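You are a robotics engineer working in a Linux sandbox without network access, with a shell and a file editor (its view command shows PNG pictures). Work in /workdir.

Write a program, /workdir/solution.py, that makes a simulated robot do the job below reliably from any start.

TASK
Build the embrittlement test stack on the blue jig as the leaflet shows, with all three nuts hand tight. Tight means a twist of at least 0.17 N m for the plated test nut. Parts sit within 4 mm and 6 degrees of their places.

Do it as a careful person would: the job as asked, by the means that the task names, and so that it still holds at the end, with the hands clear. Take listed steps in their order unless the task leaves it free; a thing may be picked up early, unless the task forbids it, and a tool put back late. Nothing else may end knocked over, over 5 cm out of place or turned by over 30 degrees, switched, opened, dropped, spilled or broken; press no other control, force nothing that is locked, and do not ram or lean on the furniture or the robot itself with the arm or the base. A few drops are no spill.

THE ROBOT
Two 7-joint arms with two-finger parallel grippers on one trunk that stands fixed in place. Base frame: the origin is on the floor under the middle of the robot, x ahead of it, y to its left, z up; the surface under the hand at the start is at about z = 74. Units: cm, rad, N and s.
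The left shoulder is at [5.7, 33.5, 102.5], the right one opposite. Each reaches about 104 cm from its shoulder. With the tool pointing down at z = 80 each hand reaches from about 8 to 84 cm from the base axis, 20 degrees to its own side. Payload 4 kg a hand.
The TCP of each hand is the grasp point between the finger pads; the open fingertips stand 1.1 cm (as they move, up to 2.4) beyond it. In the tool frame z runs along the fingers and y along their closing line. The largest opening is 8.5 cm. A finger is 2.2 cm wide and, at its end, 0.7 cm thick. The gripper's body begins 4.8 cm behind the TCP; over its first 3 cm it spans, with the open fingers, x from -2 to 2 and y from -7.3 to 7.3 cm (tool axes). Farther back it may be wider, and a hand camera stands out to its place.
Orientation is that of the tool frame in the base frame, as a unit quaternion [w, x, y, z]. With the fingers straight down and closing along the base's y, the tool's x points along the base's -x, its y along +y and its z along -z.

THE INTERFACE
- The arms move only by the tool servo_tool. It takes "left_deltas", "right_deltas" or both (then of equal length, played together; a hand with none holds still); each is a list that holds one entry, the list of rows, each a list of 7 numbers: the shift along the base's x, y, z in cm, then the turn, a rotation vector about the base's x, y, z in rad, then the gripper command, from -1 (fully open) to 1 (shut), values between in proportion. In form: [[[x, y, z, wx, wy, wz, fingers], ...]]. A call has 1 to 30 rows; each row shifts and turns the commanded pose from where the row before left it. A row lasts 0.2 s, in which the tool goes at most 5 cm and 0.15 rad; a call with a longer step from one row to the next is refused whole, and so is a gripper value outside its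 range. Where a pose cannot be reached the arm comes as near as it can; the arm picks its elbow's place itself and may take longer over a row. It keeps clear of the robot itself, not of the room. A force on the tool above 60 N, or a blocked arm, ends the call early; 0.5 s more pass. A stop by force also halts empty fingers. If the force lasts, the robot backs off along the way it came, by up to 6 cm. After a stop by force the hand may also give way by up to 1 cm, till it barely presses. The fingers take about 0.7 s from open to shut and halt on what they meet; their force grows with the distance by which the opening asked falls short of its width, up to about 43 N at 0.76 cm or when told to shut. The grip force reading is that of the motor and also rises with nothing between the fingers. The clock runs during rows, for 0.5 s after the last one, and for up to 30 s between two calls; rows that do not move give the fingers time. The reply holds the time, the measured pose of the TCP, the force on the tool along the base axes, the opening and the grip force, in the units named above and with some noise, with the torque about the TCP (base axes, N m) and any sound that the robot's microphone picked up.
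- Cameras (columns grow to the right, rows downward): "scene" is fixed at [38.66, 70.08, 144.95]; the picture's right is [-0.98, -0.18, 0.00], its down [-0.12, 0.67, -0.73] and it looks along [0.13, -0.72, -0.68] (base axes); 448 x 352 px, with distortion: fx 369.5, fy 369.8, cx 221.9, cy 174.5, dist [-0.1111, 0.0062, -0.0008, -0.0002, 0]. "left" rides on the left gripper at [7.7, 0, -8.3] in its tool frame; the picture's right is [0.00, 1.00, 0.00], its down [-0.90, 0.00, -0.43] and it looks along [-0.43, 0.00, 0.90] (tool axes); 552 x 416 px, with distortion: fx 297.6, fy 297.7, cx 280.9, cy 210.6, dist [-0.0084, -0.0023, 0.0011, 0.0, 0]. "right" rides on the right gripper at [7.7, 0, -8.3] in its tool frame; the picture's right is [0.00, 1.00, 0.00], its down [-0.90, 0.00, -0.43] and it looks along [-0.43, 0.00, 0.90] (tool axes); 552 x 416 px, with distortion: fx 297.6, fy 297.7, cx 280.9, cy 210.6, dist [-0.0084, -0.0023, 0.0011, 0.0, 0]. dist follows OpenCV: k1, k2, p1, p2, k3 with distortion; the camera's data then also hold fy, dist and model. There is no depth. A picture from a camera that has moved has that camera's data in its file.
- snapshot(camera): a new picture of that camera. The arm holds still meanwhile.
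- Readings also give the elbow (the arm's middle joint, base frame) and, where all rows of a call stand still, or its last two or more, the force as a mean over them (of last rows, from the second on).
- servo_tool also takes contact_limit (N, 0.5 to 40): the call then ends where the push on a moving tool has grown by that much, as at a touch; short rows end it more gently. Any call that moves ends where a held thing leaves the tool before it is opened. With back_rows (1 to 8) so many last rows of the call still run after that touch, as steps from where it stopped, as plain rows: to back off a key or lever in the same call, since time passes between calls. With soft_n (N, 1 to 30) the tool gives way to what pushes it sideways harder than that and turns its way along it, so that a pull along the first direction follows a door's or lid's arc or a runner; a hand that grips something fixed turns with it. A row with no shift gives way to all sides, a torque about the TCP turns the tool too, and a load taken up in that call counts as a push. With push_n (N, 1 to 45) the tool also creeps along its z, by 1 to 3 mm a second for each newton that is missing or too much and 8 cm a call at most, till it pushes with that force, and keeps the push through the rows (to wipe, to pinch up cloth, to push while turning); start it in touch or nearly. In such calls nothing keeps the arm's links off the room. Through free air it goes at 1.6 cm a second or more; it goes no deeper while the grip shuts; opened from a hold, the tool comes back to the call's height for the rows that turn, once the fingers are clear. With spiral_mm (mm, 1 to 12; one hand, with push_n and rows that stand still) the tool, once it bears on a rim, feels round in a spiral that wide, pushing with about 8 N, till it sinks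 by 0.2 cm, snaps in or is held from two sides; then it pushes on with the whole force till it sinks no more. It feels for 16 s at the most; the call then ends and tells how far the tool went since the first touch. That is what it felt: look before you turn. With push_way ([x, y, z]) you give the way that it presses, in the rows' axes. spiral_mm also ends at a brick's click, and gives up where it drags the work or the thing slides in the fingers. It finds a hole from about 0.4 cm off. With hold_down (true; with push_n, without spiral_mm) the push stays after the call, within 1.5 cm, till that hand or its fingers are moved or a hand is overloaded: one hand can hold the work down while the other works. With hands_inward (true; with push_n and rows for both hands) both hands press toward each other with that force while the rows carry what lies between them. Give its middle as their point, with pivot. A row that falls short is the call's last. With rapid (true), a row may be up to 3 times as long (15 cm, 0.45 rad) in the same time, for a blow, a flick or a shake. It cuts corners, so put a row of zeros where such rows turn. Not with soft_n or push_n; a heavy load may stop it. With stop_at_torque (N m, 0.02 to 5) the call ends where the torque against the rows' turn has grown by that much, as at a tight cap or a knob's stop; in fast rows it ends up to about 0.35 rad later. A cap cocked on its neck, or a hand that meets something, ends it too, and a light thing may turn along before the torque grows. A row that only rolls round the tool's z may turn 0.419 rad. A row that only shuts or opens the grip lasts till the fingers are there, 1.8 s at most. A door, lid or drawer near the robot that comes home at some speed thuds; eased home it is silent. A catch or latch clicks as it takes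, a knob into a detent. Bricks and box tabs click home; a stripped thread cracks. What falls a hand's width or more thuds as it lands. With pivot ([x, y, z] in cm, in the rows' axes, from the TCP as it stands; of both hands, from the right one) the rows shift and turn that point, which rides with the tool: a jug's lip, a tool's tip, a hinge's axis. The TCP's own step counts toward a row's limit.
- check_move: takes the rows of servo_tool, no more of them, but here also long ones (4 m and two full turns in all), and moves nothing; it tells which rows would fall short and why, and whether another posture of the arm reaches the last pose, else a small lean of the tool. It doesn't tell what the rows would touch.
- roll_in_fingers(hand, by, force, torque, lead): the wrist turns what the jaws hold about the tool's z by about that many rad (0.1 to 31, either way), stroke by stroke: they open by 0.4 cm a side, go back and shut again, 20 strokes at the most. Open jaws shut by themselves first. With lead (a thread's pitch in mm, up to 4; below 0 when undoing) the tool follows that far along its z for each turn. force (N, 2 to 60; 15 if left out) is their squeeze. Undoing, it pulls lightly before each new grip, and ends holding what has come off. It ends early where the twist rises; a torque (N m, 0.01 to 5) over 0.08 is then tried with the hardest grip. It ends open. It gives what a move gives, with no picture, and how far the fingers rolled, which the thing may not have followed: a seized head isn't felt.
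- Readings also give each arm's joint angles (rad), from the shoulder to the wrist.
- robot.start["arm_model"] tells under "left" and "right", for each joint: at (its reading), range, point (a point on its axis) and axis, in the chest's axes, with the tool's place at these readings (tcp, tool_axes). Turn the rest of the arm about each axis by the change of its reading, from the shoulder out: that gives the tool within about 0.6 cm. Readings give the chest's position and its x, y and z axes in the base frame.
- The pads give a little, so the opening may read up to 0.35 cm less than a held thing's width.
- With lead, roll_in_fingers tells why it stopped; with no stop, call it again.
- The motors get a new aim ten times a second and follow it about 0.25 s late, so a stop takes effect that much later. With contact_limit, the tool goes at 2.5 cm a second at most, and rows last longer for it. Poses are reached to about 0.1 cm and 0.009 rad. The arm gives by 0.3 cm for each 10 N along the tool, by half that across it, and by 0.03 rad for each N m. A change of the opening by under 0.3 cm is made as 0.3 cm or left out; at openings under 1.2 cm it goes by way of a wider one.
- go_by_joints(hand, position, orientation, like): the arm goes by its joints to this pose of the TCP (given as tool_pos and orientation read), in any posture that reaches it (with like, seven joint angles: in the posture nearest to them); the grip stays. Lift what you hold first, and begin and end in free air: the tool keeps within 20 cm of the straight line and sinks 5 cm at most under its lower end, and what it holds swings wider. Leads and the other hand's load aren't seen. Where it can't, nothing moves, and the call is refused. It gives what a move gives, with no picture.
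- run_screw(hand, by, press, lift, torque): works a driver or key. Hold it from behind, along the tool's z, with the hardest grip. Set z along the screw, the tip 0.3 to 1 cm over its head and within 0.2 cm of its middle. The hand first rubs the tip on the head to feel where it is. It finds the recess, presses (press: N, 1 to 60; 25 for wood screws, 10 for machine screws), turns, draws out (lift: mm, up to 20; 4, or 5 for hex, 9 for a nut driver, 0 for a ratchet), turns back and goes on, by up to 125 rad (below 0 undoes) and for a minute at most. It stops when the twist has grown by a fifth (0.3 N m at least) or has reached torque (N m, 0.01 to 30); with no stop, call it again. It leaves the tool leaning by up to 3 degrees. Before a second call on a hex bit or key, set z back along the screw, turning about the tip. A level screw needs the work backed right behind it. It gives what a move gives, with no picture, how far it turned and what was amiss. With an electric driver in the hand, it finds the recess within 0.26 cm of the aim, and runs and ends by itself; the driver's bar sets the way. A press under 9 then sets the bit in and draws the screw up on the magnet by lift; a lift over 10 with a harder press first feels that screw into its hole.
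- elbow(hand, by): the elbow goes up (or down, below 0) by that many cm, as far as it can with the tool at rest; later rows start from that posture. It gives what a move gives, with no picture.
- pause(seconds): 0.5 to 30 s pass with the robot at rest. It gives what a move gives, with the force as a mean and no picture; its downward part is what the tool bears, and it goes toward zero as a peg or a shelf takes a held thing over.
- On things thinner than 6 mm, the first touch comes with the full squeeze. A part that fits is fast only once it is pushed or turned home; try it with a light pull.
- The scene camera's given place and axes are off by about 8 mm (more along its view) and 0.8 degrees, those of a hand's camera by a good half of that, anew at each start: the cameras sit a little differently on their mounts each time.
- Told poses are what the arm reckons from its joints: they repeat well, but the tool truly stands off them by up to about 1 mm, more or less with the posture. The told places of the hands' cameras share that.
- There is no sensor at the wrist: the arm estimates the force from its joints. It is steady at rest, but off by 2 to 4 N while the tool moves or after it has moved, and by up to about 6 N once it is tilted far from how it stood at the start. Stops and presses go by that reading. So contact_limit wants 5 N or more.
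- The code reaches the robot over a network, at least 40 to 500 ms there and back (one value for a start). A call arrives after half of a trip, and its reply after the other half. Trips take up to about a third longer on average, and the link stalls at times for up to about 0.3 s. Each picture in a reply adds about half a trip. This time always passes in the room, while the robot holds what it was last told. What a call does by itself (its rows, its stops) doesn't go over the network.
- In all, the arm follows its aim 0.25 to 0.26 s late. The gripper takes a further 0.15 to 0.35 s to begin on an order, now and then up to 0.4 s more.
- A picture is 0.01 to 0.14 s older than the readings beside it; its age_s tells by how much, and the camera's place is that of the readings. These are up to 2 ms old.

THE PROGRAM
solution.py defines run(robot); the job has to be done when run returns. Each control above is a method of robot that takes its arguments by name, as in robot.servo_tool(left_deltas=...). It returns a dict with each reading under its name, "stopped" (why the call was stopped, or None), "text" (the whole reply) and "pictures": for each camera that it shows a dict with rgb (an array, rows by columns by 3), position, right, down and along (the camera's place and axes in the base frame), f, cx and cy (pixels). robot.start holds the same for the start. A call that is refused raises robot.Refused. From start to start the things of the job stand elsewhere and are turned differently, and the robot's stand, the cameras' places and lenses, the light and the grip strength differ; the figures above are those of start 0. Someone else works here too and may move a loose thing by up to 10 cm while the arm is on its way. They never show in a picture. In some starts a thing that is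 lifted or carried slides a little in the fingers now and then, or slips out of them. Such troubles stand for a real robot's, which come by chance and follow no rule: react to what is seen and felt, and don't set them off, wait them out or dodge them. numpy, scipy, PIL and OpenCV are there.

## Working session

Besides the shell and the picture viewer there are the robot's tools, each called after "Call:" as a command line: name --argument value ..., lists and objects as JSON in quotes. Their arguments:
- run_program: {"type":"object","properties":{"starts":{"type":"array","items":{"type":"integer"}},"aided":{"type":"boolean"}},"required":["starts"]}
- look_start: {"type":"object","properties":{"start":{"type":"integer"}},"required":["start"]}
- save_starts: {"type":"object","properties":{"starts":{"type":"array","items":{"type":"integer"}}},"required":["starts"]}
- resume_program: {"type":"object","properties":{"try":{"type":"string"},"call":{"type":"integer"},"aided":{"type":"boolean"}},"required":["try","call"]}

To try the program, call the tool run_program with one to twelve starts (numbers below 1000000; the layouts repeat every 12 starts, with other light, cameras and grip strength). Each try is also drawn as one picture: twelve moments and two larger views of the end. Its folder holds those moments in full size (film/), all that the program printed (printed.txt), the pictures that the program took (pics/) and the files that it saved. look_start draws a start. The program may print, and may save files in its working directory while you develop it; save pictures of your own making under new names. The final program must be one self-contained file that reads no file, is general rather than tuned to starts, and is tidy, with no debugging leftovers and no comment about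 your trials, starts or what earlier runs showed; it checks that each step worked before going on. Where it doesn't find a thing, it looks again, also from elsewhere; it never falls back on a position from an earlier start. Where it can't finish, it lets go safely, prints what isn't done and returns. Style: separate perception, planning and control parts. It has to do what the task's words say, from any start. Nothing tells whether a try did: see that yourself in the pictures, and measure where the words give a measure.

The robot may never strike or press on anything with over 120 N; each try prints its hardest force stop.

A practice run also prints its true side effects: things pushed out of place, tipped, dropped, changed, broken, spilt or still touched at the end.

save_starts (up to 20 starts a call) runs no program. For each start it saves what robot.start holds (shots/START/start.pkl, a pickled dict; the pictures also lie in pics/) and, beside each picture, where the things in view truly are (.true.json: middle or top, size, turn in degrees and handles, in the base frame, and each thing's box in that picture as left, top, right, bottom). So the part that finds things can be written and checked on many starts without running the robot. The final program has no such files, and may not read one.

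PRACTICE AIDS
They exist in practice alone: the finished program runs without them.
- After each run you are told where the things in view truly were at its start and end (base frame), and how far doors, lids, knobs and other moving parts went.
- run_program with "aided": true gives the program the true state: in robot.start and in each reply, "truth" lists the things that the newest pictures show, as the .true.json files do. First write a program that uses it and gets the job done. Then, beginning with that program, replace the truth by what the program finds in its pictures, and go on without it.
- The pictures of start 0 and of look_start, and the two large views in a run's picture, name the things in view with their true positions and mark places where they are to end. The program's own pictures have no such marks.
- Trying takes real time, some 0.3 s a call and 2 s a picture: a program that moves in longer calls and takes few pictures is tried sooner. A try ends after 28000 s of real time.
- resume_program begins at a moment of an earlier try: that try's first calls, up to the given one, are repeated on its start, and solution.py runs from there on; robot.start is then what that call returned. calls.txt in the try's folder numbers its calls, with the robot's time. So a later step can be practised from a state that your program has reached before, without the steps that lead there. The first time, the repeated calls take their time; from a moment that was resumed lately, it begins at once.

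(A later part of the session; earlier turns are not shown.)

```bash
cd /workdir && cat src/h_job.py
```

```text
# ======================================================================================
# The job
# ======================================================================================

Layer = namedtuple("Layer", "name kind slots height")   # height of its middle above the jig's middle
LAYERS = [
    Layer("the bolts", "bolt", SLOTS, 4.2), Layer("the lower plate", "plate", (0,), 1.95),
    Layer("the sleeves", "sleeve", SLOTS, 3.7), Layer("the upper plate", "plate", (0,), 5.45),
    Layer("the washers", "washer", SLOTS, 6.15), Layer("the nuts", "nut", SLOTS, 7.1),
]
AWKWARD = 15.0      # cost of a grasp from which it may be better to push the thing elsewhere first
TORQUE = 0.38       # N m: hand tight, and well over the 0.17 asked


class Job:
    def __init__(self, robot):
        self.arms = {side: Arm(robot, side) for side in SIDES}
        self.reaches = [arm.reach for arm in self.arms.values()]
        self.world = None
        self.working = None         # the arm that is not parked
        self.lead = None            # where the part that was last handled is likely to be
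        self.picked_at = None       # the tool's pose when it took the held part
        self.failed_poses, self.vain_searches = [], 0
        self.unseen_at = None       # where a part could not be made out from above the grasp

    def use(self, arm):
        if self.working not in (None, arm):
            self.working.park(self.world)
        self.working = arm
        return arm

    # ---- looking ----

    def look_at(self, arm, target, distance, taken=(), spin=None):
        """A list with the view of a target, or an empty one where the arm can't get to see it."""
        tool = viewpoint(arm.reach, self.world, arm.pose, target, distance, taken, spin)
        if tool is None:
            return []
        self.use(arm).opening = OPEN
        arm.travel(self.world, tool)
        return [arm.look(self.world.coloured())]

    def nearest_arm(self, point):
        return min(self.arms.values(), key=lambda arm: norm(point - arm.reach.shoulder) - 8 * (arm is self.working))

    def examine(self, point, wanted, distance=22.0, reach=12.0, taken=()):
        """Looks at a place from two sides and brings the world up to date there."""
        arm, views = self.nearest_arm(point), []
        for _ in range(2):
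            views += self.look_at(arm, point, distance, [*taken, *(view.pose.p for view in views)])
        if views:
            self.world.review(views, point, reach, wanted)
        return views

    def spot_jig(self):
        for x, y, height, yaw in ((46, 6, 104, 0.0), (50, -6, 102, 0.4), (42, 16, 108, 0.0), (56, 8, 102, 1.2)):
            for arm in self.arms.values():
                arm.opening = OPEN
                arm.move(Pose([x, y * arm.reach.sign, height], attitude(yaw * arm.reach.sign, np.zeros(3))))
                jig = find_jig(arm.look())
                if jig:
                    self.working = arm
                    return jig
                arm.move(arm.rest)
        raise GiveUp("the blue jig is not to be seen")

    def sight_jig(self, arm):
        """Views of the jig from all round with a freshly calibrated camera, and the jig that they show."""
        attempts = []
        for farther in (0, 4, -2):
            arm.camera, views = Camera(), []
            for distance, spin in ((27, 30), (22, 120), (25, 210), (22, 300), (22, 60)):
                views += self.look_at(arm, self.world.jig.p + 1.3 * UP, distance + farther, spin=spin)
            jig = calibrate(views, self.world.jig)
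            attempts.append((min(judge(jig, [view]).score for view in views), jig, views))
            if attempts[-1][0] > 1.05:
                break
        _, jig, views = max(attempts, key=lambda attempt: attempt[0])
        arm.camera = views[0].camera
        return jig, views

    def measure_jig(self, arm):
        """Calibrates an arm's camera on the jig, whose height it takes by a light touch."""
        jig, views = self.sight_jig(arm)
        touches = [Pose(jig.pose([slot * PITCH / 2, 0, 1.3 + fingertip(0)]), attitude(jig.pose.yaw + turn, np.zeros(3)))
                   for slot in (-1, 1) for turn in (-np.pi / 2, np.pi / 2)]
        touch = min(touches, key=lambda tool: arm.reach.strain(tool, 9))
        if arm.reach.strain(touch, 9) < np.inf:
            arm.opening = arm.SHUT
            arm.arrive(self.world, touch.raised(2.2))
            if arm.feel(touch.raised(-1.5), force=7.0) and arm.pose.p[2] < touch.p[2] + 1.5:
                jig = calibrate(views, jig.at(jig.pose.raised(arm.pose.p[2] - touch.p[2])), height_known=True)
            arm.move(touch.raised(8))
        return jig, views

    def sweep(self, arm, distance, spins, shift=0.0):
        """Views of an arm's half of the table."""
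        places = [(-21, 10), (3, 8), (3, 26), (1, 44), (-20, 36)]
        views = []
        for (back, along), spin in zip(places, itertools.cycle(spins)):
            target = self.world.board.pose([-arm.reach.sign * (along + shift), back, 0.5])
            views += self.look_at(arm, target, distance, spin=spin)
        return views

    def survey(self):
        """Finds the jig, calibrates both cameras and finds all the loose things."""
        for arm in self.arms.values():
            arm.go_by_joints(arm.rest)
        self.world = World(self.spot_jig())
        jigs, views = [], []
        for arm in sorted(self.arms.values(), key=lambda arm: arm is not self.working):
            jig, close_views = self.measure_jig(arm)
            jigs.append(jig.pose)
            self.world = World(jig)
            views += close_views + self.sweep(arm, 33, (30, 90, 30, 60, 120))
        middle = Pose(np.mean([jig.p for jig in jigs], 0), rot(UP * np.mean([jig.yaw for jig in jigs])))
        self.world = World(Thing("jig", middle))
        self.world.leaflet = find_leaflet(self.world.leaflet, [view.afresh(None) for view in views])
        views = [view.afresh(self.world.coloured()) for view in views]
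        self.world.hull.carve(views)
        self.world.discover(views)
        self.world.note_stands()

    def search_near(self, kind, place):
        """Looks about a place, ever wider, till no part of a kind is missing."""
        taken = []
        for distance in (25, 31, 38):
            if self.world.misses(kind):
                taken += [view.pose.p for view in self.examine(place, kind, distance, distance - 8, taken)]

    def candidates(self, kind):
        """Parts of a kind, each freshly seen from close by; the whole table is searched when none is left."""
        def urgency(thing):
            return self.world.lies_on_jig(thing), self.lead is not None and norm(thing.p - self.lead) < 12

        def confirmed():
            examined = []
            while waiting := [t for t in self.world.loose(kind) if all(norm(t.p - p) > 1.5 for p in examined)]:
                place = max(waiting, key=urgency).p
                self.examine(place, kind)
                found = [t for t in self.world.loose(kind) if norm(t.p - place) < 2.5][:1]
                examined += [place] + [t.p for t in found]
                if not found:
                    self.lead = place
                    self.search_near(kind, place)
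                yield from found

        yield from confirmed()
        for distance, spins, shift in ((33, (120, 30), 0), (26, (60, 150), -6), (26, (210, 30), 5)):
            for arm in sorted(self.arms.values(), key=lambda arm: arm is not self.working):
                views = self.sweep(arm, distance, spins, shift)
                self.world.hull.carve(views)
                self.world.discover(views)
                self.world.find_fallen(kind, views)
                yield from confirmed()

    # ---- handling ----

    def choose_grasp(self, thing, placer):
        """The best grasp that an arm can make and carry through, and its cost; it is infinite if there is none."""
        options = grasps(self.reaches, Room(self.world, thing.p, 14, thing), thing, placer, self.failed_poses)
        for grasp, placing, cost in itertools.islice(options, 25):
            arm = self.use(self.arms[grasp.reach.side])
            there = (placing.goal @ upright_in_hand(grasp.load).pose.inverse()).raised(4)
            if arm.can_follow(*arm.route(self.world, grasp.tool), *arm.route(self.world, there, grasp.tool)):
                return grasp, cost
        return None, np.inf

    def shove(self, thing, placer, most):
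        """Pushes a cornered thing into the open, if that costs less than so much; tells whether it did."""
        for cost, reach, start, end in shoves(self.reaches, self.world, thing, placer, self.failed_poses)[:10]:
            arm = self.arms[reach.side]
            if cost < most and self.use(arm).can_follow(*arm.route(self.world, start), end):
                self.failed_poses.append(start)
                self.lead, arm.opening = thing.p, arm.SHUT
                arm.arrive(self.world, start.raised(2.5))
                if arm.feel(start) and norm(arm.pose.p - start.p) > 0.35:
                    raise Mishap(f"the fingers met something behind the {thing.kind}")
                arm.feel(end, force=14.0)
                gone = (arm.pose.p - start.p) * [1, 1, 0]
                thing.pose = thing.pose.shifted(gone - 0.5 * unit(gone))
                self.lead = thing.p
                arm.move(arm.pose.shifted(-0.4 * unit(gone)))
                self.rise(arm)
                return True
        return False

    def pick(self, arm, thing, grasp):
        self.lead = thing.p
        out = way_out(grasp.tool)
        clear = max(thing.skin[:, 2].max() + 0.6 - lowest(grasp.tool, grasp.opening), 1.0) / out[2]
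        arm.opening = grasp.opening
        arm.arrive(self.world, grasp.tool.shifted(out * (clear + 2)))
        view, others = arm.look(self.world.coloured()), self.world.around(thing.p, 8, thing)
        seen = judge(fit(thing, [view], firmness([0.15, 0.15, 0.005], [1e-4, 1e-4, 0.02]), others), [view], others)
        if seen.score < 0.55 or Trace(view, thing, others).share < 0.3:
            if self.unseen_at is None or norm(self.unseen_at - thing.p) > 0.5:
                self.unseen_at = thing.p
                raise Mishap(f"the {thing.kind} is not to be seen where it was")
            seen = thing
        tool = seen.pose @ grasp.load.pose.inverse()
        self.failed_poses.append(grasp.tool)
        arm.move(tool.shifted(out * clear))
        if arm.feel(tool.shifted(out * (clear - 0.2)), tool) and norm(arm.pose.p - tool.p) > 0.35:
            raise Mishap(f"the fingers met something beside the {thing.kind}")
        arm.set_fingers(arm.SHUT)
        if abs(arm.gap - grasp.width) > 0.45:
            arm.set_fingers(grasp.opening)
            raise Mishap(f"the fingers did not close on the {thing.kind}")
        self.failed_poses.pop()
        self.world.note_stands()
        self.world.things.remove(thing)
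        held = arm.pose.inverse() @ seen.pose
        arm.load = upright_in_hand(thing.at(Pose(held.p * [1, 0, 1], grasp.load.pose.R)))
        arm.width, self.picked_at = arm.gap, arm.pose
        arm.move(arm.pose.shifted(out * 2.5), step=1.0)

    def carry(self, arm, seats, spoilt):
        """Chooses where the held thing goes, and carries it to just above there; None if it can go nowhere."""
        for placing in itertools.islice(Placer(self.world, seats, spoilt).placings(arm.reach, arm.load, arm.width), 15):
            tool = placing.goal @ arm.load.pose.inverse()
            hover = tool.raised(hover_height(self.world, placing.goal, arm.load) if placing.seat else 4)
            if arm.can_follow(*arm.route(self.world, hover), tool):
                arm.arrive(self.world, hover)
                return placing
        return None

    def present(self, arm, seats, spoilt):
        """Carries the held thing to its place and sees how it sits in the fingers; chooses anew if it has slid."""
        placing, view = self.carry(arm, seats, spoilt), None
        for _ in range(3):
            if not placing:
                break
            view, before = arm.look(self.world.coloured()), arm.load.pose
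            arm.load = upright_in_hand(in_hand(view, arm.load))
            spun = placing.seat and arm.load.pose.angle_to(before) > 10 * DEG
            if norm(arm.load.p - before.p) < 0.6 and angle_between(arm.load.pose.axis, before.axis) < 4 * DEG and not spun:
                break
            placing = self.carry(arm, seats, spoilt)
        return placing, view

    def set_down(self, arm, goal):
        """Stands the held thing on the table, unless it meets something higher; tells whether it did."""
        held = arm.pose @ arm.load.pose
        goal = Pose(goal.p, swing(held.axis, goal.axis) @ held.R)
        tool = goal @ arm.load.pose.inverse()
        arm.move(tool.raised(1.5), step=1.5)
        arm.feel(tool.raised(self.world.table - lowest(tool, arm.gap) - 0.1), force=7.0)
        if arm.pose.p[2] > tool.p[2] + 1.0:
            arm.move(tool.raised(4), step=1.5)
            return False
        self.release(arm, goal)
        return True

    def put_back(self, arm):
        """Returns the held thing to where it was taken from."""
        arm.travel(self.world, self.picked_at.raised(2.5))
        arm.feel(self.picked_at, force=7.0)
        self.release(arm, arm.pose @ arm.load.pose)

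    def release(self, arm, pose):
        """Leaves the held thing lying loose at this pose."""
        thing = Thing(arm.load.kind, pose, score=1.0)
        self.world.things.append(thing)
        self.lead = thing.p
        arm.let_go(1.8)
        out, rise = way_out(arm.pose), thing.skin[:, 2].max() + 1.5 - lowest(arm.pose, arm.opening)
        arm.move(arm.pose.shifted(out * rise / out[2]), step=2.0)

    def insert(self, arm, goal, view):
        """Lowers the held thing into its pocket or over its bolts; tells whether it went in."""
        kind, world = arm.load.kind, self.world
        hiding = [arm.load.at(view.tool @ arm.load.pose)] + [t for t in world.around(goal.p, 12) if t in world.things]
        goal = goal.shifted(common_shift([world.jig, *world.stack], view, hiding))
        if kind == "nut":
            goal = goal.raised(NUT_RUN)
        rim = world.jig.p[2] + (1.3 if kind == "bolt" else BOLT_TOP) - arm.load.at(goal).skin[:, 2].min()
        tool = goal @ arm.load.pose.inverse()

        def short():
            return arm.pose.p[2] - tool.p[2]

        arm.move(tool.raised(rim + 0.7), step=1.5)
        arm.feel(tool.raised(rim + 0.5), tool.raised(-0.5))
        found = short() > max(rim - 0.6, 0.22) and arm.find_hole()
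        if 0.5 < short() < rim - 0.6:
            arm.feel(arm.pose.raised(-short() - 0.5), force=16.0)
        if short() < max(rim - 0.8, 0.6 if found else 0.3):
            return True
        arm.move(arm.pose.raised(rim + 1.5 - short()), step=1.0)
        return False

    def deliver(self, arm, seats):
        """Puts the held thing into a seat, which is returned, or else sets it down to be taken anew."""
        spoilt, refusals = [], 0
        while len(spoilt) < 3:
            placing, view = self.present(arm, seats, spoilt)
            if not placing:
                break
            if placing.seat:
                if self.insert(arm, placing.goal, view):
                    return placing.seat
                refusals += 1
                if refusals > 1:
                    raise Mishap(f"the {arm.load.kind} does not go into its place")
            elif self.set_down(arm, placing.goal):
                return None
            else:
                spoilt.append(placing.goal.p)
        self.failed_poses.append(self.picked_at)
        self.put_back(arm)
        return None

    def rise(self, arm):
        """Lifts the hand straight up, till it is clear of the bolts."""
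        lift = self.world.jig.p[2] + BOLT_TOP + 1.5 - lowest(arm.pose, arm.opening)
        if lift > 0:
            arm.move(arm.reach.within(arm.pose.raised(lift)), step=2.0)

    def tighten(self, arm):
        """Runs the nut between the fingers down its bolt, till it is tight."""
        if not any(arm.screw(TORQUE) for _ in range(5)):
            raise Mishap("the nut did not come tight")

    def retighten(self, nut):
        """Takes hold of a nut that is on its bolt already, and tightens it."""
        options = [(arm.reach.strain(tool, 9), arm, tool) for arm in self.arms.values()
                   for tool, hold, cost in grip_poses(nut) if hold is HOLDS["nut"][0] and cost < 0.1]
        _, arm, tool = min(options, key=lambda option: option[0])
        self.use(arm).opening = 3.8
        arm.arrive(self.world, tool.raised(3))
        arm.feel(tool.raised(2.8), tool)
        self.tighten(arm)
        self.rise(arm)

    def confirm(self, arm, seat):
        """Looks at a seat, from up to three sides; a part that sits in it joins the stack."""
        views = []
        for _ in range(3):
            views += self.look_at(arm, seat.p, 20, [view.pose.p for view in views])
            part = in_seat(seat, views, self.world.around(seat.p, 10))
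            if part and abs(part.p[2] - seat.p[2]) < 0.35:
                self.world.seat(seat, part)
                return
        raise Mishap(f"the {seat.kind} does not sit as it should")

    def fetch(self, thing, grasp, seats):
        """Takes a part and puts it into a seat, or else down where it can be taken better."""
        arm = self.arms[grasp.reach.side]
        self.pick(arm, thing, grasp)
        seat = self.deliver(arm, seats)
        if seat:
            self.lead = seat.p
            if seat.kind == "nut":
                self.tighten(arm)
            else:
                arm.let_go()
            self.rise(arm)
            self.confirm(arm, seat)
            self.lead = None

    def add_part(self, kind, seats):
        """Brings one part into its seat, or at least a step nearer to it."""
        for thing in self.candidates(kind):
            placer = Placer(self.world, seats)
            grasp, cost = self.choose_grasp(thing, placer)
            if cost > AWKWARD and thing.score > 0.7 and self.shove(thing, placer, cost - DETOUR):
                return
            if grasp:
                self.fetch(thing, grasp, seats)
                return
        self.lead, self.vain_searches = self.world.jig.p, self.vain_searches + 1
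        raise (Mishap if self.vain_searches < 2 else GiveUp)(f"no {kind} is to be found within reach")

    def free_hand(self):
        """Gets the working hand empty and clear of everything."""
        arm = self.working
        if arm.load:
            self.deliver(arm, [])
        elif arm.lost_at is not None:
            self.lead, arm.lost_at = np.r_[arm.lost_at[:2], self.world.table + 1.5], None
        self.rise(arm)

    def inspect_stack(self, kind):
        """Looks whether a part has fallen into a seat by itself, or a bolt has been knocked out of its pocket."""
        world, arm, views = self.world, self.nearest_arm(self.world.jig.p), []
        for _ in range(2):
            views += self.look_at(arm, world.jig.p + 4 * UP, 23, [view.pose.p for view in views])
        for seat in self.free_seats(self.layer()):
            part = in_seat(seat, views, world.around(seat.p, 10))
            if part and kind == "nut":
                self.retighten(part)
                self.confirm(self.working, seat)
            elif part and abs(part.p[2] - seat.p[2]) < 0.35:
                world.seat(seat, part)
        if self.lead is not None:
            self.search_near(kind, self.lead)
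        if all(t.kind == "bolt" for t in world.stack) and not any(map(world.lies_on_jig, world.things)):
            world.stack = [t for t in world.stack if judge(t, views, world.around(t.p, 10, t)).score > 0.35]

    def recover(self, kind):
        """After a mishap, finds out where the part has got to, and whether the stack is still as it was."""
        hand_was_at = self.working.pose.p
        self.free_hand()
        if any(p is not None and norm((p - self.world.jig.p)[:2]) < 14 for p in (hand_was_at, self.lead)):
            self.inspect_stack(kind)
        elif self.lead is not None:
            self.search_near(kind, self.lead)

    def free_seats(self, layer):
        seats = [Thing(layer.kind, self.world.jig.pose @ Pose([slot * PITCH, 0, layer.height])) for slot in layer.slots]
        return [seat for seat in seats if not self.world.is_filled(seat)]

    def to_do(self):
        return [layer for layer in LAYERS if not self.world or self.free_seats(layer)]

    def layer(self):
        return self.to_do()[0]

    def prepare(self):
        for _ in range(3):
            try:
                return self.survey()
            except Mishap as mishap:
                print(f"Looking anew: {mishap}")
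                self.withdraw()
        raise GiveUp("the table could not be surveyed")

    def build(self):
        """Adds one part after the other, in the leaflet's order."""
        steps, troubled = Counter(), False
        while self.to_do():
            layer = self.layer()
            steps[layer] += 1
            if steps[layer] > 14 + 8 * len(layer.slots):
                raise GiveUp(f"too many attempts at {layer.name} failed")
            try:
                if troubled:
                    self.recover(layer.kind)
                else:
                    self.add_part(layer.kind, self.free_seats(layer))
                troubled = False
            except Mishap as mishap:
                print(f"Trying anew: {mishap}")
                troubled = True

    def withdraw(self):
        """Lets go of anything held, and takes both hands away."""
        try:
            if self.world and self.working:
                self.free_hand()
                self.working.park(self.world)
        except Mishap as mishap:
            print(f"The hands could not be taken away: {mishap}")


def run(robot):
    job = Job(robot)
    try:
        job.prepare()
        job.build()
        print("The stack is built and its three nuts are tight.")
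    except (GiveUp, Mishap) as reason:
        print(f"Not done: {', '.join(layer.name for layer in job.to_do())} ({reason})")
    job.withdraw()
```

```bash
cd /workdir && cat src/c_vision.py
```

```text
# ======================================================================================
# Perception: cameras and edge fitting
# ======================================================================================

TABLE_GUESS = 74.0
JIG_BLUE = 0.6
CARRIERS = ("jig", "plate", "ring", "rails", "peg")     # what a fallen part may lie on
MOUNT = Pose([7.7, 0, -8.27], np.array([[0, 1, 0], [-0.9026, 0, -0.4305], [-0.4305, 0, 0.9026]]).T)


def sample(image, uv):
    """Bilinear values of an image at pixel places of any shape."""
    flat = uv.reshape(-1, 2).astype(np.float32)
    rows = np.pad(flat, ((0, -len(flat) % 1024), (0, 0))).reshape(-1, 1024, 2)
    values = cv2.remap(image, rows, None, cv2.INTER_LINEAR, borderMode=cv2.BORDER_REPLICATE)
    return values.reshape(-1, *image.shape[2:])[:len(flat)].reshape(*uv.shape[:-1], *image.shape[2:])


def opened(mask, size):
    """The parts of a mask in which a square of that size fits."""
    return cv2.morphologyEx(np.uint8(mask), cv2.MORPH_OPEN, np.ones((size, size), np.uint8)) > 0


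class Camera:
    """How a camera truly sits, relative to its told place, and how it renders colours."""

    def __init__(self):
        self.error = Pose()
        self.cast = 0.0         # how much bluer than usual its pictures are


class View:
    """One picture of a hand's camera, freed of distortion, with the place it was taken from.

    known lists the coloured things that are no cloth; without it, cloth is not looked for.
    """

    def __init__(self, picture, camera, tcp, gap, known=None):
        self.picture, self.camera, self.gap, self.known = picture, camera, gap, known
        u, _, vt = np.linalg.svd(np.array([picture[k] for k in ("right", "down", "along")]).T)
        self.tool = Pose(tcp, u @ vt @ MOUNT.R.T)
        self.told = self.tool @ MOUNT
        self.focal = np.array([picture["f"], picture.get("fy", picture["f"])])
        self.centre = np.array([picture["cx"], picture["cy"]])
        lens = np.array([[self.focal[0], 0, self.centre[0]], [0, self.focal[1], self.centre[1]], [0, 0, 1]])
        self.rgb = cv2.undistort(np.ascontiguousarray(picture["rgb"], np.uint8), lens,
                                 np.array(picture.get("dist", np.zeros(5)), float))
        self.size = np.array(self.rgb.shape[1::-1])
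        self.fields = {}

    @property
    def pose(self):
        return self.told @ self.camera.error

    def afresh(self, known):
        """The same view, to be read anew after its camera was calibrated."""
        return View(self.picture, self.camera, self.tool.p, self.gap, known)

    def project(self, points):
        local = self.pose.local(points)
        return local[..., :2] / np.maximum(local[..., 2:], 0.5) * self.focal + self.centre

    def ray(self, uv):
        xy = (np.asarray(uv, float) - self.centre) / self.focal
        return unit(np.concatenate([xy, np.ones_like(xy[..., :1])], -1) @ self.pose.R.T)

    def on_level(self, uv, z):
        ray, eye = self.ray(uv), self.pose.p
        return eye + ray * (z - eye[2]) / np.minimum(ray[..., 2:], -0.05)

    def scale(self, point):
        """Pixels for each cm at that point."""
        return self.focal[0] / max(self.pose.local(point)[2], 1.0)

    def pixels(self, length, point):
        """A search range at that point, in steps of half a pixel."""
        return max(round(2 * length * self.scale(point)) / 2, 1.5)

    def inside(self, uv, margin=4):
        return np.all((uv > margin) & (uv < self.size - 1 - margin), -1)

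    @cached_property
    def gradient(self):
        """Change of the colours along the columns and along the rows; brass counts as a colour of its own."""
        image = self.rgb.astype(np.float32) / max(float(np.median(self.rgb)), 40.0)
        grey = image.mean(2, keepdims=True)
        image = np.dstack([cv2.GaussianBlur(grey + 2 * (image - grey), (0, 0), 0.7), self.brass])
        return cv2.Scharr(image, -1, 1, 0) / 32, cv2.Scharr(image, -1, 0, 1) / 32

    @cached_property
    def grain(self):
        """The gradient that plain surfaces have."""
        gx, gy = self.gradient
        return max(float(np.sqrt(np.percentile((gx ** 2 + gy ** 2).sum(2), 40))), 0.008)

    @cached_property
    def edge_field(self):
        """Direction of the edges as a doubled angle; its length nears 1 on clear edges."""
        gx, gy = self.gradient
        xx, yy, xy = (gx * gx).sum(2), (gy * gy).sum(2), (gx * gy).sum(2)
        strength = xx + yy
        floor = (2.5 * self.grain) ** 2 + 0.3 * cv2.dilate(strength, np.ones((5, 5), np.uint8))
        return np.dstack([xx - yy, 2 * xy]) * (1.3 / (strength + floor))[..., None]

    def soft_field(self, blur):
        """The edge field, widened by about so many pixels."""
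        blur = round(max(blur, 0.5) * 2) / 2
        if blur not in self.fields:
            field = self.edge_field * ~(self.own_fingers | self.under_cloth)[..., None]
            field[[0, -1]] = field[:, [0, -1]] = 0
            self.fields[blur] = cv2.GaussianBlur(field, (0, 0), blur) * float(np.hypot(1, blur / 1.4))
        return self.fields[blur]

    @cached_property
    def tint(self):
        """Blueness and yellowness of each pixel."""
        red, green, blue = np.log(cv2.GaussianBlur(self.rgb, (0, 0), 0.8) + np.float32(4)).transpose(2, 0, 1)
        return np.dstack([blue - red - self.camera.cast, 2 * green - red - blue])

    @cached_property
    def brass(self):
        """From 0 to 1 for each pixel, with the highlights filled in."""
        return ndimage.grey_closing(ndimage.grey_opening(np.clip(4 * self.tint[..., 1] - 0.75, 0, 1), 3), 5)

    @cached_property
    def cloth(self):
        """Wide patches of strong blue or yellow."""
        patches = np.zeros(self.rgb.shape[:2], bool)
        if self.known is None:
            return patches
        wide = int(3.8 * self.focal[0] / max(self.pose.p[2] - TABLE_GUESS, 15))
        taken = np.any([patches] + [self.silhouette(thing, 0.4) for thing in self.known], 0)
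        for mask in (self.tint[..., 0] > 0.3, self.tint[..., 1] > 0.28):
            mask = opened(~opened(~mask | taken, 3), 3)
            patches |= ndimage.binary_dilation(opened(mask, wide), iterations=2 * wide, mask=mask)
        return patches

    @cached_property
    def under_cloth(self):
        return ndimage.binary_erosion(self.cloth, iterations=2, border_value=1)

    def painted(self, corner_sets, grow):
        """A mask of the convex bodies with these corners, grown by so many pixels."""
        mask = np.zeros(self.rgb.shape[:2], np.uint8)
        for corners in corner_sets:
            if self.pose.local(corners)[:, 2].max() > 1:
                cv2.fillConvexPoly(mask, cv2.convexHull(np.int32(np.round(self.project(corners)))), 1)
        return cv2.dilate(mask, np.ones((2 * grow + 1,) * 2, np.uint8)) > 0

    def silhouette(self, thing, grow=0.0):
        bodies = [thing.pose(solid.corners) for solid in thing.shape.solids]
        return self.painted(bodies, min(round(grow * self.scale(thing.p)), 12))

    def explained(self, things):
        """The pixels whose edges belong to these things; the flat faces of matt ones are left free."""
        mask = np.zeros(self.rgb.shape[:2], np.uint8)
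        for thing in things:
            if thing.kind not in CARRIERS:
                mask |= self.silhouette(thing, 0.35)
                continue
            top = thing.shape.solids[-1].high
            holes = [(thing.pose([x, 0, top]), radius) for radius, x in thing.shape.holes if thing.kind != "ring"]
            for point, radius in holes + [(point, 0) for point in Trace(self, thing, hidden_too=True).points]:
                if self.pose.local(point)[2] > 5:
                    centre = np.int32(np.round(self.project(point)))
                    cv2.circle(mask, centre, round((radius + 0.3) * self.scale(point)), 1, -1)
        return mask > 0

    @cached_property
    def own_fingers(self):
        """The pixels that the hand's own fingers cover."""
        frame = self.tool @ ACROSS_TOOL
        return self.painted([frame(solid.corners * [side, 1, 1])
                             for solid in finger_solids(self.gap) for side in (-1, 1)], 3)

    def covered(self, mask, uv):
        u, v = np.clip(np.round(uv).astype(int), 0, self.size - 1).T
        return mask[v, u]

    def shows(self, points, margin=4):
        uv = self.project(points)
        return self.inside(uv, margin) & ~self.covered(self.own_fingers, uv)


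class Thing:
    """A shape at a pose."""

    def __init__(self, kind, pose, score=0.0):
        self.kind, self.pose, self.score, self.evidence = kind, pose, score, 0.0

    @property
    def shape(self):
        return SHAPES[self.kind]

    @property
    def p(self):
        return self.pose.p

    @property
    def skin(self):
        return self.pose(self.shape.skin)

    def at(self, pose):
        return Thing(self.kind, pose, self.score)

    def profile(self, eye):
        """The plane that faces the eye (two axes) and the thing's convex outline in it."""
        plane = swing(UP, unit(eye - self.p))[:, :2]
        return plane, Solid(convex_outline(self.shape.corners @ self.pose.R.T @ plane), -1, 1)

    def overlaps(self, other):
        return bool(np.any(self.shape.distance(self.pose.local(other.pose(other.shape.core))) < -0.1))

    def hides(self, points, eye, grow=0.0):
        middle = points.mean(0)
        spread = np.linalg.norm(points - middle, axis=1).max()
        if norm(np.cross(self.p - eye, unit(middle - eye))) > self.shape.radius + spread + 0.5:
            return np.zeros(len(points), bool)
        return self.shape.hides(self.pose.local(points), self.pose.local(eye), grow)


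class Trace:
    """The edges of a thing as one view should show them."""

    def __init__(self, view, thing, others=(), hidden_too=False):
        eye = view.pose.p
        points, tangents, weights = thing.shape.seen_from(thing.pose.local(eye))
        points, tangents = thing.pose(points), tangents @ thing.pose.R.T
        uv = view.project(points)
        step = view.project(points + 0.01 * tangents) - uv
        length = np.linalg.norm(step, axis=1) / (0.01 * view.scale(thing.p))
        keep = length > 0.2
        if not hidden_too:
            keep &= view.shows(points) & ~view.covered(view.under_cloth, uv)
        for other in others:
            keep &= ~other.hides(points, eye, -0.03)
        self.view, self.points, self.uv = view, points[keep], uv[keep]
        self.weights = (weights * np.minimum(length, 1))[keep]
        self.normals = unit(step[keep])[:, ::-1] * [-1, 1]
        self.share = self.weights.sum() / max(np.sum(weights * np.minimum(length, 1)), 1e-9)

    def thin_out(self, count):
        every = len(self.uv) // count + 1
        self.points, self.uv, self.normals = self.points[::every], self.uv[::every], self.normals[::every]
        self.weights = self.weights[::every] * every

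    def agreement(self, field, uv):
        """How well the edge field runs along each edge point, put at these pixels."""
        nx, ny = self.normals.T
        values = sample(field, uv)
        return values[..., 0] * (nx * nx - ny * ny) + values[..., 1] * 2 * nx * ny

    def match(self, reach):
        """Offsets along the normals to the nearest clear edges, and the trust in each."""
        steps = np.arange(-reach - 0.5, reach + 0.75, 0.5)
        along = self.normals[:, ::-1] * [1, -1]
        uv = self.uv[:, None] + steps[:, None] * self.normals[:, None]
        gx, gy = (sum(sample(g, uv + k * along[:, None]) for k in (-1, 0, 1)) / 3 for g in self.view.gradient)
        nx, ny = self.normals[:, 0, None, None], self.normals[:, 1, None, None]
        energy = ((gx * nx + gy * ny) ** 2).sum(2) - 2 * ((gx * ny - gy * nx) ** 2).sum(2)
        profile = np.sqrt(np.maximum(energy, 0))
        before, here, after = profile[:, :-2], profile[:, 1:-1], profile[:, 2:]
        clear = here / (here + 4 * self.view.grain + 0.5 * profile.max(1, keepdims=True))
        merit = clear * np.exp(-0.5 * (steps[1:-1] / (0.7 * reach)) ** 2) * ((here > before) & (here >= after))
        rows, best = np.arange(len(merit)), merit.argmax(1)
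        a, b, c = before[rows, best], here[rows, best], after[rows, best]
        offsets = steps[1:-1][best] + 0.25 * np.clip((a - c) / np.minimum(a - 2 * b + c, -1e-9), -1, 1)
        trust = b ** 2 / (b ** 2 + (3 * self.view.grain) ** 2) * (merit[rows, best] > 0)
        return offsets, trust * self.weights / (1 + (offsets / (0.35 * reach)) ** 2)

    def slopes(self):
        """Pixels that each edge point moves along its normal for each cm (camera axes)."""
        local = self.view.pose.local(self.points)
        n = self.normals * self.view.focal
        return np.c_[n, -np.sum(n * local[:, :2], 1) / local[:, 2]] / local[:, 2:], local

    def motion(self, about):
        """The same for a shift of the thing and a turn about a point (base axes)."""
        slope = self.slopes()[0] @ self.view.pose.R.T
        return np.c_[slope, np.cross(self.points - about, slope)]


def firmness(shift, turn, axes=np.eye(3)):
    """A prior for fit: how far a thing is likely to be shifted along and turned about the axes."""
    frame = np.kron(np.eye(2), axes)
    return frame @ np.diag(1 / np.r_[shift, turn] ** 2) @ frame.T


def fit(thing, views, prior, others=(), anchor=None, reaches=(0.35, 0.3, 0.2, 0.15, 0.12, 0.1)):
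    """Moves a thing onto its edges in the views; the prior holds it to the anchor pose."""
    anchor = anchor or thing.pose
    for reach in reaches:
        normal = prior.copy()
        pull = -prior @ np.r_[thing.p - anchor.p, rotvec(thing.pose.R @ anchor.R.T)]
        for view in views:
            trace = Trace(view, thing, others)
            if len(trace.uv):
                offsets, trust = trace.match(view.pixels(reach, thing.p))
                rows = trace.motion(thing.p)
                normal += rows.T @ (rows * trust[:, None])
                pull += rows.T @ (offsets * trust)
        step = np.linalg.solve(normal, pull)
        thing = thing.at(thing.pose.turned(rot(step[3:])).shifted(step[:3]))
    return thing


def brass_contrast(thing, view, shifts):
    """For each shift, how much more brass there is just inside a thing's outline than just outside it."""
    plane, outline = thing.profile(view.pose.p)
    ways = unit(regular_polygon(24, 1))
    reach = (outline.offsets[:-2] / np.maximum(ways @ outline.side_normals[:, :2].T, 1e-6)).min(1)
    inner, outer = (sample(view.brass, view.project(thing.p + (reach + by)[:, None] * ways @ plane.T + shifts[:, None]))
                    for by in (-0.25, 0.25))
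    return np.mean(inner - outer, 1)


def best_shift(thing, views, shifts, step, others=()):
    """The thing, moved by that one of the shifts which lays most of its edges on edges in the views."""
    merit = np.zeros(len(shifts))
    for view in views:
        trace = Trace(view, thing, others, hidden_too=True)
        trace.thin_out(45 if thing.shape.radius < 10 else 120)
        if len(trace.uv):
            uv = view.project(trace.points + shifts[:, None])
            agreement = trace.agreement(view.soft_field(0.4 * step * view.scale(thing.p)), uv)
            merit += (agreement - 0.2) @ trace.weights
            if thing.kind == "sleeve":
                merit += 90 * brass_contrast(thing, view, shifts)
    best = int(merit.argmax())
    return Thing(thing.kind, thing.pose.shifted(shifts[best]), merit[best])


def calibrate(views, jig, height_known=False):
    """Fits the jig's pose and the camera's place on its mount to views from many sides.

    The first rounds go by where each view alone shows the jig, the later ones by single edges.
    """
    camera, alone = views[0].camera, []
    for view in views:
        seen, sight = jig, swing(UP, unit(view.pose.p - jig.p))
        for step, side, depth in ((0.3, 2.8, 1.0), (0.12, 0.4, 0.4)):
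            seen = best_shift(seen, [view], grid(step, side, side, depth) * [1, 1, 3] @ sight.T, step)
            seen = fit(seen, [view], firmness([1, 1, 1], [0.01, 0.01, 0.05]))
        alone.append(seen)
    in_camera = [view.pose.inverse() @ seen.pose for view, seen in zip(views, alone)]
    height = jig.p[2]
    spread = np.r_[10, 10, 1e-4 if height_known else 0.4, 3e-4, 3e-4, 1,        # the jig
                   0.4, 0.4, 0.8, [0.008] * 3,                                  # the camera on its mount
                   ([0.03] * 3 + [0.0007] * 3) * len(views)]                    # the arm at each view
    stiffness = 1 / spread ** 2
    for rough, reach in zip([True] * 5 + [False] * 5, (40, 20, 10, 5, 3, 3, 2.5, 2, 1.5, 1.5)):
        normal = np.diag(stiffness)
        pull = np.zeros(len(stiffness))
        pull[2:5] = stiffness[2:5] * np.r_[height - jig.p[2], np.cross(jig.pose.axis, UP)[:2]]
        pull[6:12] = -stiffness[6:12] * np.r_[camera.error.p, rotvec(camera.error.R)]
        for i, view in enumerate(views):
            trace = Trace(view, jig)
            if rough:
                uv = view.project((view.pose @ in_camera[i])(jig.pose.local(trace.points)))
                offsets = np.sum((uv - trace.uv) * trace.normals, 1)
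                trust = trace.weights / (1 + (offsets / (0.35 * reach)) ** 2)
            else:
                offsets, trust = trace.match(reach)
            slope, local = trace.slopes()
            rows = np.zeros((len(offsets), len(stiffness)))
            rows[:, :6] = trace.motion(jig.p)
            rows[:, 6:12] = rows[:, 12 + 6 * i:18 + 6 * i] = -np.c_[slope, np.cross(local, slope)]
            normal += rows.T @ (rows * trust[:, None])
            pull += rows.T @ (offsets * trust)
        step = np.linalg.solve(normal, pull)
        jig = jig.at(jig.pose.turned(rot(step[3:6])).shifted(step[:3]))
        camera.error = camera.error @ Pose(step[6:9], rot(step[9:12]))
    blue = np.median([sample(view.tint, view.project(jig.pose(jig.shape.core)))[:, 0] for view in views])
    camera.cast = float(blue) - JIG_BLUE
    return jig


def common_shift(things, view, hiding):
    """How far to the side the view shows a group of things from where they were believed to be."""
    shift, prior = np.zeros(3), np.diag([25.0, 25.0, 1e7])
    for reach in (0.35, 0.25, 0.15, 0.1):
        group = [thing.at(thing.pose.shifted(shift)) for thing in things]
        normal, pull = prior.copy(), -prior @ shift
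        for thing in group:
            trace = Trace(view, thing, [t for t in group if t is not thing] + hiding)
            if len(trace.uv):
                offsets, trust = trace.match(view.pixels(reach, thing.p))
                rows = trace.motion(thing.p)[:, :3]
                normal += rows.T @ (rows * trust[:, None])
                pull += rows.T @ (offsets * trust)
        shift = shift + np.linalg.solve(normal, pull)
    return shift
```

```bash
cd /workdir && cat src/d_find.py src/g_control.py
```

```text
# ======================================================================================
# Perception: finding things
# ======================================================================================

RESTS = {   # ways to lie: tilt of the axis, range of headings that differ, how many are tried (degrees)
    "bolt": [(0, 60, 4), (94, 360, 30)],
    "nut": [(0, 60, 4), (90, 180, 9), (33, 360, 10)],
    "sleeve": [(0, 360, 1), (90, 180, 9), (27, 360, 8)],
    "washer": [(0, 360, 1), (20, 360, 6)],
    "plate": [(0, 180, 36)],
    "ring": [(0, 360, 1)],
}
CLARITY = {     # share of a thing's edges that a picture usually shows; polished steel hides many
    "jig": 0.65, "plate": 0.68, "bolt": 0.55, "nut": 0.64, "sleeve": 0.8, "washer": 0.8, "ring": 0.75,
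}
SEATED = {"bolt": 0.85, "plate": 0.65, "sleeve": 0.2, "washer": 0.55, "nut": 0.7}     # least scores on the stack
LEVEL = firmness([1, 1, 0.015], [1e-4, 1e-4, 0.3])
ANY_TILT = firmness([1, 1, 0.12], [0.15, 0.15, 0.3])


def likeness(view, thing):
    """How well the colours inside a thing suit its material, from 0 to 1."""
    core = thing.pose(thing.shape.core)
    uv = view.project(core)
    uv = uv[view.shows(core) & ~view.covered(view.under_cloth, uv)]
    if not len(uv):
        return 0.0
    blue, yellow = sample(view.tint, uv).T
    if thing.kind == "sleeve":
        inside = yellow - 0.28
    elif thing.kind == "jig":
        inside = blue - 0.15
    elif thing.kind == "ring":
        inside = np.minimum(blue + 0.3, 0.02 - blue)
    else:
        inside = np.minimum(blue + 0.13, 0.32 - blue)
    return float(np.mean(0.5 + 0.5 * np.tanh(inside / 0.08)))


def judge(thing, views, others=()):
    """Sets a thing's score (near 1 where edges and colours match) and its evidence (how much matches)."""
    traces = [t for t in (Trace(view, thing, others) for view in views) if t.share > 0.15]
    thing.score = thing.evidence = 0.0
    if traces:
        length = sum(t.weights.sum() for t in traces)
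        matched = sum(t.weights @ t.agreement(t.view.edge_field, t.uv) for t in traces)
        colour = np.mean([likeness(t.view, thing) for t in traces])
        thing.score = matched / length / CLARITY[thing.kind] * min(1.0, 0.3 + colour)
        if thing.kind == "sleeve":
            thing.score += 0.4 * (np.mean([brass_contrast(thing, t.view, np.zeros((1, 3))) for t in traces]) - 0.5)
        thing.evidence = (thing.score - 0.45) * length * thing.shape.spacing / len(traces)
    return thing


def best_of(things, count):
    return sorted(things, key=lambda thing: -thing.score)[:count]


def resting_guesses(kind, rest, foothold, views, step=0.3):
    """For each heading, the best place at which a thing that lies so covers the foothold."""
    tilt, span, count = rest
    tilted = rot(EY * tilt * DEG)
    corners = SHAPES[kind].corners @ tilted.T
    shifts = at_height(grid(step, *(np.abs(corners[:, :2]).max(0) + 0.5)), 0)
    middle = foothold - UP * corners[:, 2].min()
    turns = [rot(UP * span * DEG * i / count) for i in range(count)]
    return [best_shift(Thing(kind, Pose(middle, turn @ tilted)), views, shifts @ turn.T, step) for turn in turns]


def settle(guess, views, others=()):
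    """Fits a resting thing; one that stands level is left so unless a tilt suits it clearly better."""
    priors = [ANY_TILT] if guess.pose.axis[2] < 0.9999 else [LEVEL, ANY_TILT]
    fits = [judge(fit(guess, views, prior, others), views, others) for prior in priors]
    return fits[-1] if fits[-1].score > fits[0].score + 0.12 else fits[0]


def merit(thing):
    """What speaks for a fit; standing level is the likelier way to lie."""
    return thing.evidence + 0.7 * (thing.pose.axis[2] > 0.9999)


def spins(thing):
    """A thing, and if it has a hexagon, the same turned about its axis by each 15 degrees."""
    angles = (0, 15, -15, 30) if thing.kind in ("bolt", "nut") else [0]
    return [thing.at(thing.pose @ Pose(R=rot(UP * angle * DEG))) for angle in angles]


def refit(thing, views, others=()):
    return max((settle(turned, views, others) for turned in spins(thing)), key=merit)


def identify(kind, footholds, views, others=()):
    """The resting thing of this kind that best explains what the views show at one of the footholds."""
    level, tilted = [], []
    for foothold in footholds:
        level += best_of(resting_guesses(kind, RESTS[kind][0], foothold, views), 1)
        for rest in RESTS[kind][1:]:
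            tilted += resting_guesses(kind, rest, foothold, views)
    fits = [settle(guess, views, others) for guess in best_of(level, 2) + best_of(tilted, 3) if guess.score > 0]
    return max(fits, key=merit, default=Thing(kind, Pose()))


@lru_cache
def tumbles(kind):
    """Turns that cover the ways in which a fallen thing can lie."""
    if kind == "plate":
        slants = [*itertools.product(range(-56, 57, 14), (0, -30, 30)), *itertools.product((0, -14, 14), (-60, 60, 90))]
        return [rot(UP * yaw * DEG) @ rot(EY * pitch * DEG) @ rot(EX * roll * DEG)
                for yaw in range(0, 180, 6) for pitch, roll in slants]
    turns = []
    for tilt in np.arange(0, 140 if kind == "bolt" else 91, 15) * DEG:
        count = max(1, round((28 if kind == "bolt" else 20) * np.sin(tilt)))
        turns += [rot(UP * 2 * np.pi * i / count) @ rot(EY * tilt) @ rot(UP * spin * DEG)
                  for i in range(count) for spin in ((0, 20, 40) if kind == "nut" else (0,))]
    return turns


def identify_fallen(kind, seed, views, others=()):
    """Things of this kind, at any slant and up to 3 cm nearer or farther, that cover the seed in the first view."""
    eye, step = views[0].pose.p, 0.45 if kind == "plate" else 0.3
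    offsets = grid(step, *[SHAPES[kind].radius + 0.5] * 2)
    guesses = []
    for turn in tumbles(kind):
        guess = Thing(kind, Pose(seed, turn))
        plane, outline = guess.profile(eye)
        covering = outline.distance(at_height(-offsets, 0)) < 0.4
        guesses.append(best_shift(guess, views[:1], offsets[covering] @ plane.T, step))
    slides = grid(0.3, 0.35, 0.35, 3.1)
    guesses = [best_shift(guess, views, slides @ swing(UP, unit(eye - guess.p)).T, 0.3, others)
               for guess in best_of(guesses, 70)]
    free = firmness([1, 1, 1], [0.3, 0.3, 0.3])
    return [judge(fit(fit(guess, views, free, others), views, free, others), views, others) for guess in best_of(guesses, 6)]


def blobs(view, level, known):
    """Pixels and strengths of the small patches with crisp, unexplained edges running in several directions."""
    blur = 0.75 * view.focal[0] / max(view.pose.p[2] - level, 15)
    gx, gy = view.gradient
    strength = (gx * gx + gy * gy).sum(2)
    crisp = strength / (strength + (2.5 * view.grain) ** 2 + 0.035 ** 2)
    crisp[view.own_fingers | view.explained(known) | ndimage.binary_dilation(view.cloth, iterations=3)] = 0
    field = view.edge_field * crisp[..., None]
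    mixed = cv2.GaussianBlur(np.linalg.norm(field, axis=2), (0, 0), blur)
    mixed -= np.linalg.norm(cv2.GaussianBlur(field, (0, 0), blur), axis=2)
    peaks = (mixed == ndimage.maximum_filter(mixed, int(2.5 * blur))) & (mixed > 0.17)
    return zip(np.argwhere(peaks)[:, ::-1].astype(float), mixed[peaks])


def find_jig(view):
    """The blue jig, with its y axis pointing away from the robot; None if the view doesn't show it whole."""
    found = []
    for least in (0.15, 0.35):
        labels, count = ndimage.label(opened(view.tint[..., 0] > least, 7) & ~view.own_fingers)
        for label in range(1, count + 1):
            points = view.on_level(np.argwhere(labels == label)[::5, ::-1], TABLE_GUESS + 3)
            if len(points) > 100 and 3 < norm(points.std(0)) < 9:
                foothold = points.mean(0) - 2 * UP
                for guess in best_of(resting_guesses("jig", (0, 180, 45), foothold, [view], 0.5), 2):
                    prior = firmness([2, 2, 0.5], [1e-3, 1e-3, 0.3])
                    found.append(judge(fit(guess, [view], prior, reaches=(0.8, 0.6, 0.4, 0.3, 0.2, 0.2)), [view]))
    for jig in best_of(found, 1):
        if jig.score > 0.65 and Trace(view, jig).share > 0.75:
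            return jig.at(Pose(jig.p, rot(UP * (wrap(jig.pose.yaw + np.pi / 2, np.pi) - np.pi / 2))))
    return None


def find_leaflet(leaflet, views):
    """The leaflet, within a hand's width and some degrees of a guess: its rim is less red than the table."""
    rim = leaflet.shape.edges[:, :3]
    hues = [np.minimum(view.tint[..., 0], 0) for view in views]
    for step, far, turns in ((0.9, 10, range(-12, 13, 3)), (0.3, 1.6, range(-3, 4))):
        shifts, options = grid(step, 0.6 * far, far, 0), []
        margin = rim * (step + 0.2) / [15, 15, 21]
        for pose in (leaflet.pose.turned(rot(UP * turn * DEG)) for turn in turns):
            inner, outer = (pose(rim + side * margin) + shifts[:, None] for side in (-1, 1))
            contrast = np.zeros(len(shifts))
            for view, hue in zip(views, hues):
                rise = sample(hue, view.project(inner)) - sample(hue, view.project(outer))
                shown = view.shows(outer.reshape(-1, 3)) & view.shows(inner.reshape(-1, 3))
                contrast += np.sum(np.tanh(3 * rise) * shown.reshape(rise.shape), 1)
            options.append(Thing("leaflet", pose.shifted(shifts[contrast.argmax()]), contrast.max()))
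        leaflet, = best_of(options, 1)
    return leaflet


def in_seat(seat, views, others):
    """The part that the views show upright in a seat or, for a nut, on the thread above it; else None."""
    heights = np.arange(0, NUT_RUN + 0.3, 0.3) if seat.kind == "nut" else [0]
    guesses = [turned.at(turned.pose.raised(height)) for turned in spins(seat) for height in heights]
    prior = firmness([0.05, 0.05, 0.3], [0.01, 0.01, 0.2])
    part = max((judge(fit(guess, views, prior, others), views, others) for guess in guesses), key=merit)
    upright = norm((part.p - seat.p)[:2]) < 0.3 and angle_between(part.pose.axis, UP) < 4 * DEG
    return part.at(Pose(part.p, rot(UP * part.pose.yaw))) if upright and part.score > SEATED[seat.kind] else None


def in_hand(view, load):
    """The held thing as the view shows it, in the tool frame: it may have slid between the fingers."""
    def best_fit(guesses, prior):
        return max((judge(fit(guess, [view], prior), [view]) for guess in guesses), key=lambda thing: thing.evidence)

    def turned(thing):
        return spins(thing) if thing.kind == "bolt" else [thing]

    tool = view.tool
    expected = load.at(tool @ load.pose)
    spin = 0.15 if load.kind == "bolt" else 0.01
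    pitch = 0.02 if load.kind in ("bolt", "plate") else 0.003
    kept = best_fit(turned(expected), firmness([0.15, 0.06, 0.015], [0.003, pitch, spin], tool.R))
    pivot = Pose(tool([0, 0, 1.5]))
    swung = [pivot.turned(rot(tool.R[:, 1] * angle * DEG)) @ pivot.inverse() @ kept.pose for angle in range(-42, 43, 6)]
    guesses = [best_shift(kept.at(pose), [view], grid(0.15, 1.5, 0, 1.5) @ tool.R.T, 0.15) for pose in swung]
    loose = firmness([0.4, 0.06, 0.4], [0.005, 0.15, spin], tool.R)
    slid = best_fit(turned(best_fit([kept] + best_of(guesses, 3), loose)), loose)
    best = slid if slid.score > kept.score + 0.1 and slid.evidence > 1.2 * kept.evidence else kept
    alike = [tool.inverse() @ best.pose @ Pose(R=rot(UP * turn * DEG)) for turn in (-60, 0, 60)]
    return best.at(min(alike, key=load.pose.angle_to) if load.kind == "bolt" else alike[1])


# ======================================================================================
# Control
# ======================================================================================

class Mishap(Exception):
    """A step went wrong and can be tried anew."""


class GiveUp(Exception):
    """The job can't be finished."""


class Arm:
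    """One arm with its gripper and its camera."""

    POSTURE = [-0.7, 0.5, -1.0, 1.6, 0.45, 1.3, 1.8]    # elbow up and out, the wrist unwound
    SHUT = 0.0

    def __init__(self, robot, side):
        self.robot, self.side = robot, side
        self.reach, self.camera = Reach(robot.start, side), Camera()
        self.rest = Pose([27, 44 * SIDES[side], 106], attitude(0.9 * SIDES[side], np.zeros(3)))
        self.load, self.width = None, None      # the held thing in the tool frame, and its width
        self.lost_at = None                     # where a held thing last left the hand
        self.read(robot.start)
        self.opening = min(self.gap, OPEN)

    def read(self, reply):
        w, x, y, z = reply[f"{self.side}_orientation"]
        self.pose = Pose(reply[f"{self.side}_tool_pos"], Rotation.from_quat([x, y, z, w]).as_matrix())
        self.gap, self.joints = reply[f"{self.side}_finger_gap"], np.array(reply[f"{self.side}_joint angles"])
        self.elbow = np.array(reply[f"{self.side}_elbow"])

    def call(self, control, **arguments):
        """Runs one control of the robot; a held thing has to be there still afterwards."""
        try:
            reply = getattr(self.robot, control)(**arguments)
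        except self.robot.Refused as reason:
            raise Mishap(f"{control} was refused: {reason}") from reason
        self.read(reply)
        if self.load and (self.gap < self.width - 0.75 or "left the tool" in (reply["stopped"] or "")):
            kind, self.lost_at, self.load = self.load.kind, self.pose(self.load.p), None
            raise Mishap(f"the {kind} slipped out of the {self.side} hand")
        return reply

    def rows(self, waypoints, step, turn):
        poses = self.reach.path(waypoints, step, turn)
        fingers = 1 - 2 * self.opening / OPEN
        return [[*map(float, b.p - a.p), *map(float, rotvec(b.R @ a.R.T)), fingers] for a, b in zip(poses, poses[1:])]

    def still(self, count):
        return [[0.0] * 6 + [1 - 2 * self.opening / OPEN]] * count

    def play(self, rows, **options):
        """Plays rows in as many calls as they need; tells why they were stopped, if they were."""
        for i in range(0, len(rows), 30):
            stopped = self.call("servo_tool", **{f"{self.side}_deltas": [rows[i:i + 30]]}, **options)["stopped"]
            if stopped:
                return stopped
        return None

    def can_follow(self, *waypoints):
        rows = self.rows([self.pose, *waypoints], 12, 0.6)
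        try:
            return not any("fall short" in key for key in self.robot.check_move(**{f"{self.side}_deltas": [rows[:30]]}))
        except self.robot.Refused:
            return False

    def run(self, rows):
        """Plays rows through free air, and keeps the elbow well above the table."""
        rows = rows + self.still(1)
        for i in range(0, len(rows), 30):
            stopped = self.play(rows[i:i + 30])
            if self.elbow[2] < self.reach.shoulder[2] - 2:
                self.call("elbow", hand=self.side, by=20.0)
            if stopped:
                raise Mishap(f"the {self.side} arm was stopped: {stopped}")

    def move(self, goal, step=4.0):
        self.run(self.rows([self.pose, goal], step, 0.135))

    def feel(self, *waypoints, force=8.0):
        """Goes slowly, till the last waypoint or a touch; tells whether it touched."""
        legs = itertools.pairwise([self.pose, *waypoints])
        return bool(self.play([row for leg in legs for row in self.rows(leg, 0.35, 0.03)], contact_limit=force))

    def route(self, world, goal, start=None):
        return route(self.reach, world, start or self.pose, goal, max(self.gap, self.opening), self.load)

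    def travel(self, world, goal):
        """Goes by a free way; the way up at its start and the way down at its end are kept straight."""
        up, *across, over, goal = self.route(world, goal)
        step = 2.5 if self.load else 4.5
        legs = [[self.pose, up], [up, *across, over], [over, goal]]
        self.run([row for leg in legs if norm(leg[0].p - leg[-1].p) + leg[0].angle_to(leg[-1]) > 1e-3
                  for row in self.rows(leg, step, 0.135)])

    def arrive(self, world, goal):
        """Travels to a pose that has to be met."""
        self.travel(world, goal)
        if norm(self.pose.p - goal.p) > 0.8 or self.pose.angle_to(goal) > 0.06:
            raise Mishap(f"the {self.side} arm fell short")

    def set_fingers(self, opening):
        self.opening = opening
        self.play(self.still(3))

    def let_go(self, spare=1.2):
        self.load = None
        self.set_fingers(min(self.gap + spare, OPEN))

    def find_hole(self):
        """Feels round on a rim for the hole, then presses in; tells whether it felt the hole."""
        return "sank" in (self.play(self.still(3), push_n=10.0, spiral_mm=5.0, push_way=[0.0, 0.0, -1.0]) or "")

    def screw(self, torque):
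        """Turns what is between the fingers clockwise for a while; tells whether the torque was reached."""
        self.load = None
        reply = self.call("roll_in_fingers", hand=self.side, by=31.0, force=20.0, torque=torque, lead=2.0)
        self.opening = self.gap
        return "torque asked" in (reply["stopped"] or "")

    def look(self, known=None):
        picture = self.robot.snapshot(camera=self.side)["pictures"][self.side]
        if self.load and known is not None:
            known = known + [self.load.at(self.pose @ self.load.pose)]
        return View(picture, self.camera, self.pose.p, self.gap, known)

    def go_by_joints(self, goal):
        x, y, z, w = map(float, Rotation.from_matrix(goal.R).as_quat())
        self.call("go_by_joints", hand=self.side, position=list(map(float, goal.p)), orientation=[w, x, y, z],
                  like=self.POSTURE)

    def park(self, world):
        """Goes out of the other arm's way, and back into its usual posture."""
        if norm(self.pose.p - self.rest.p) > 3:
            self.travel(world, self.rest)
        if np.abs(self.joints - self.POSTURE).max() > 1.2:
            self.go_by_joints(self.rest)
```

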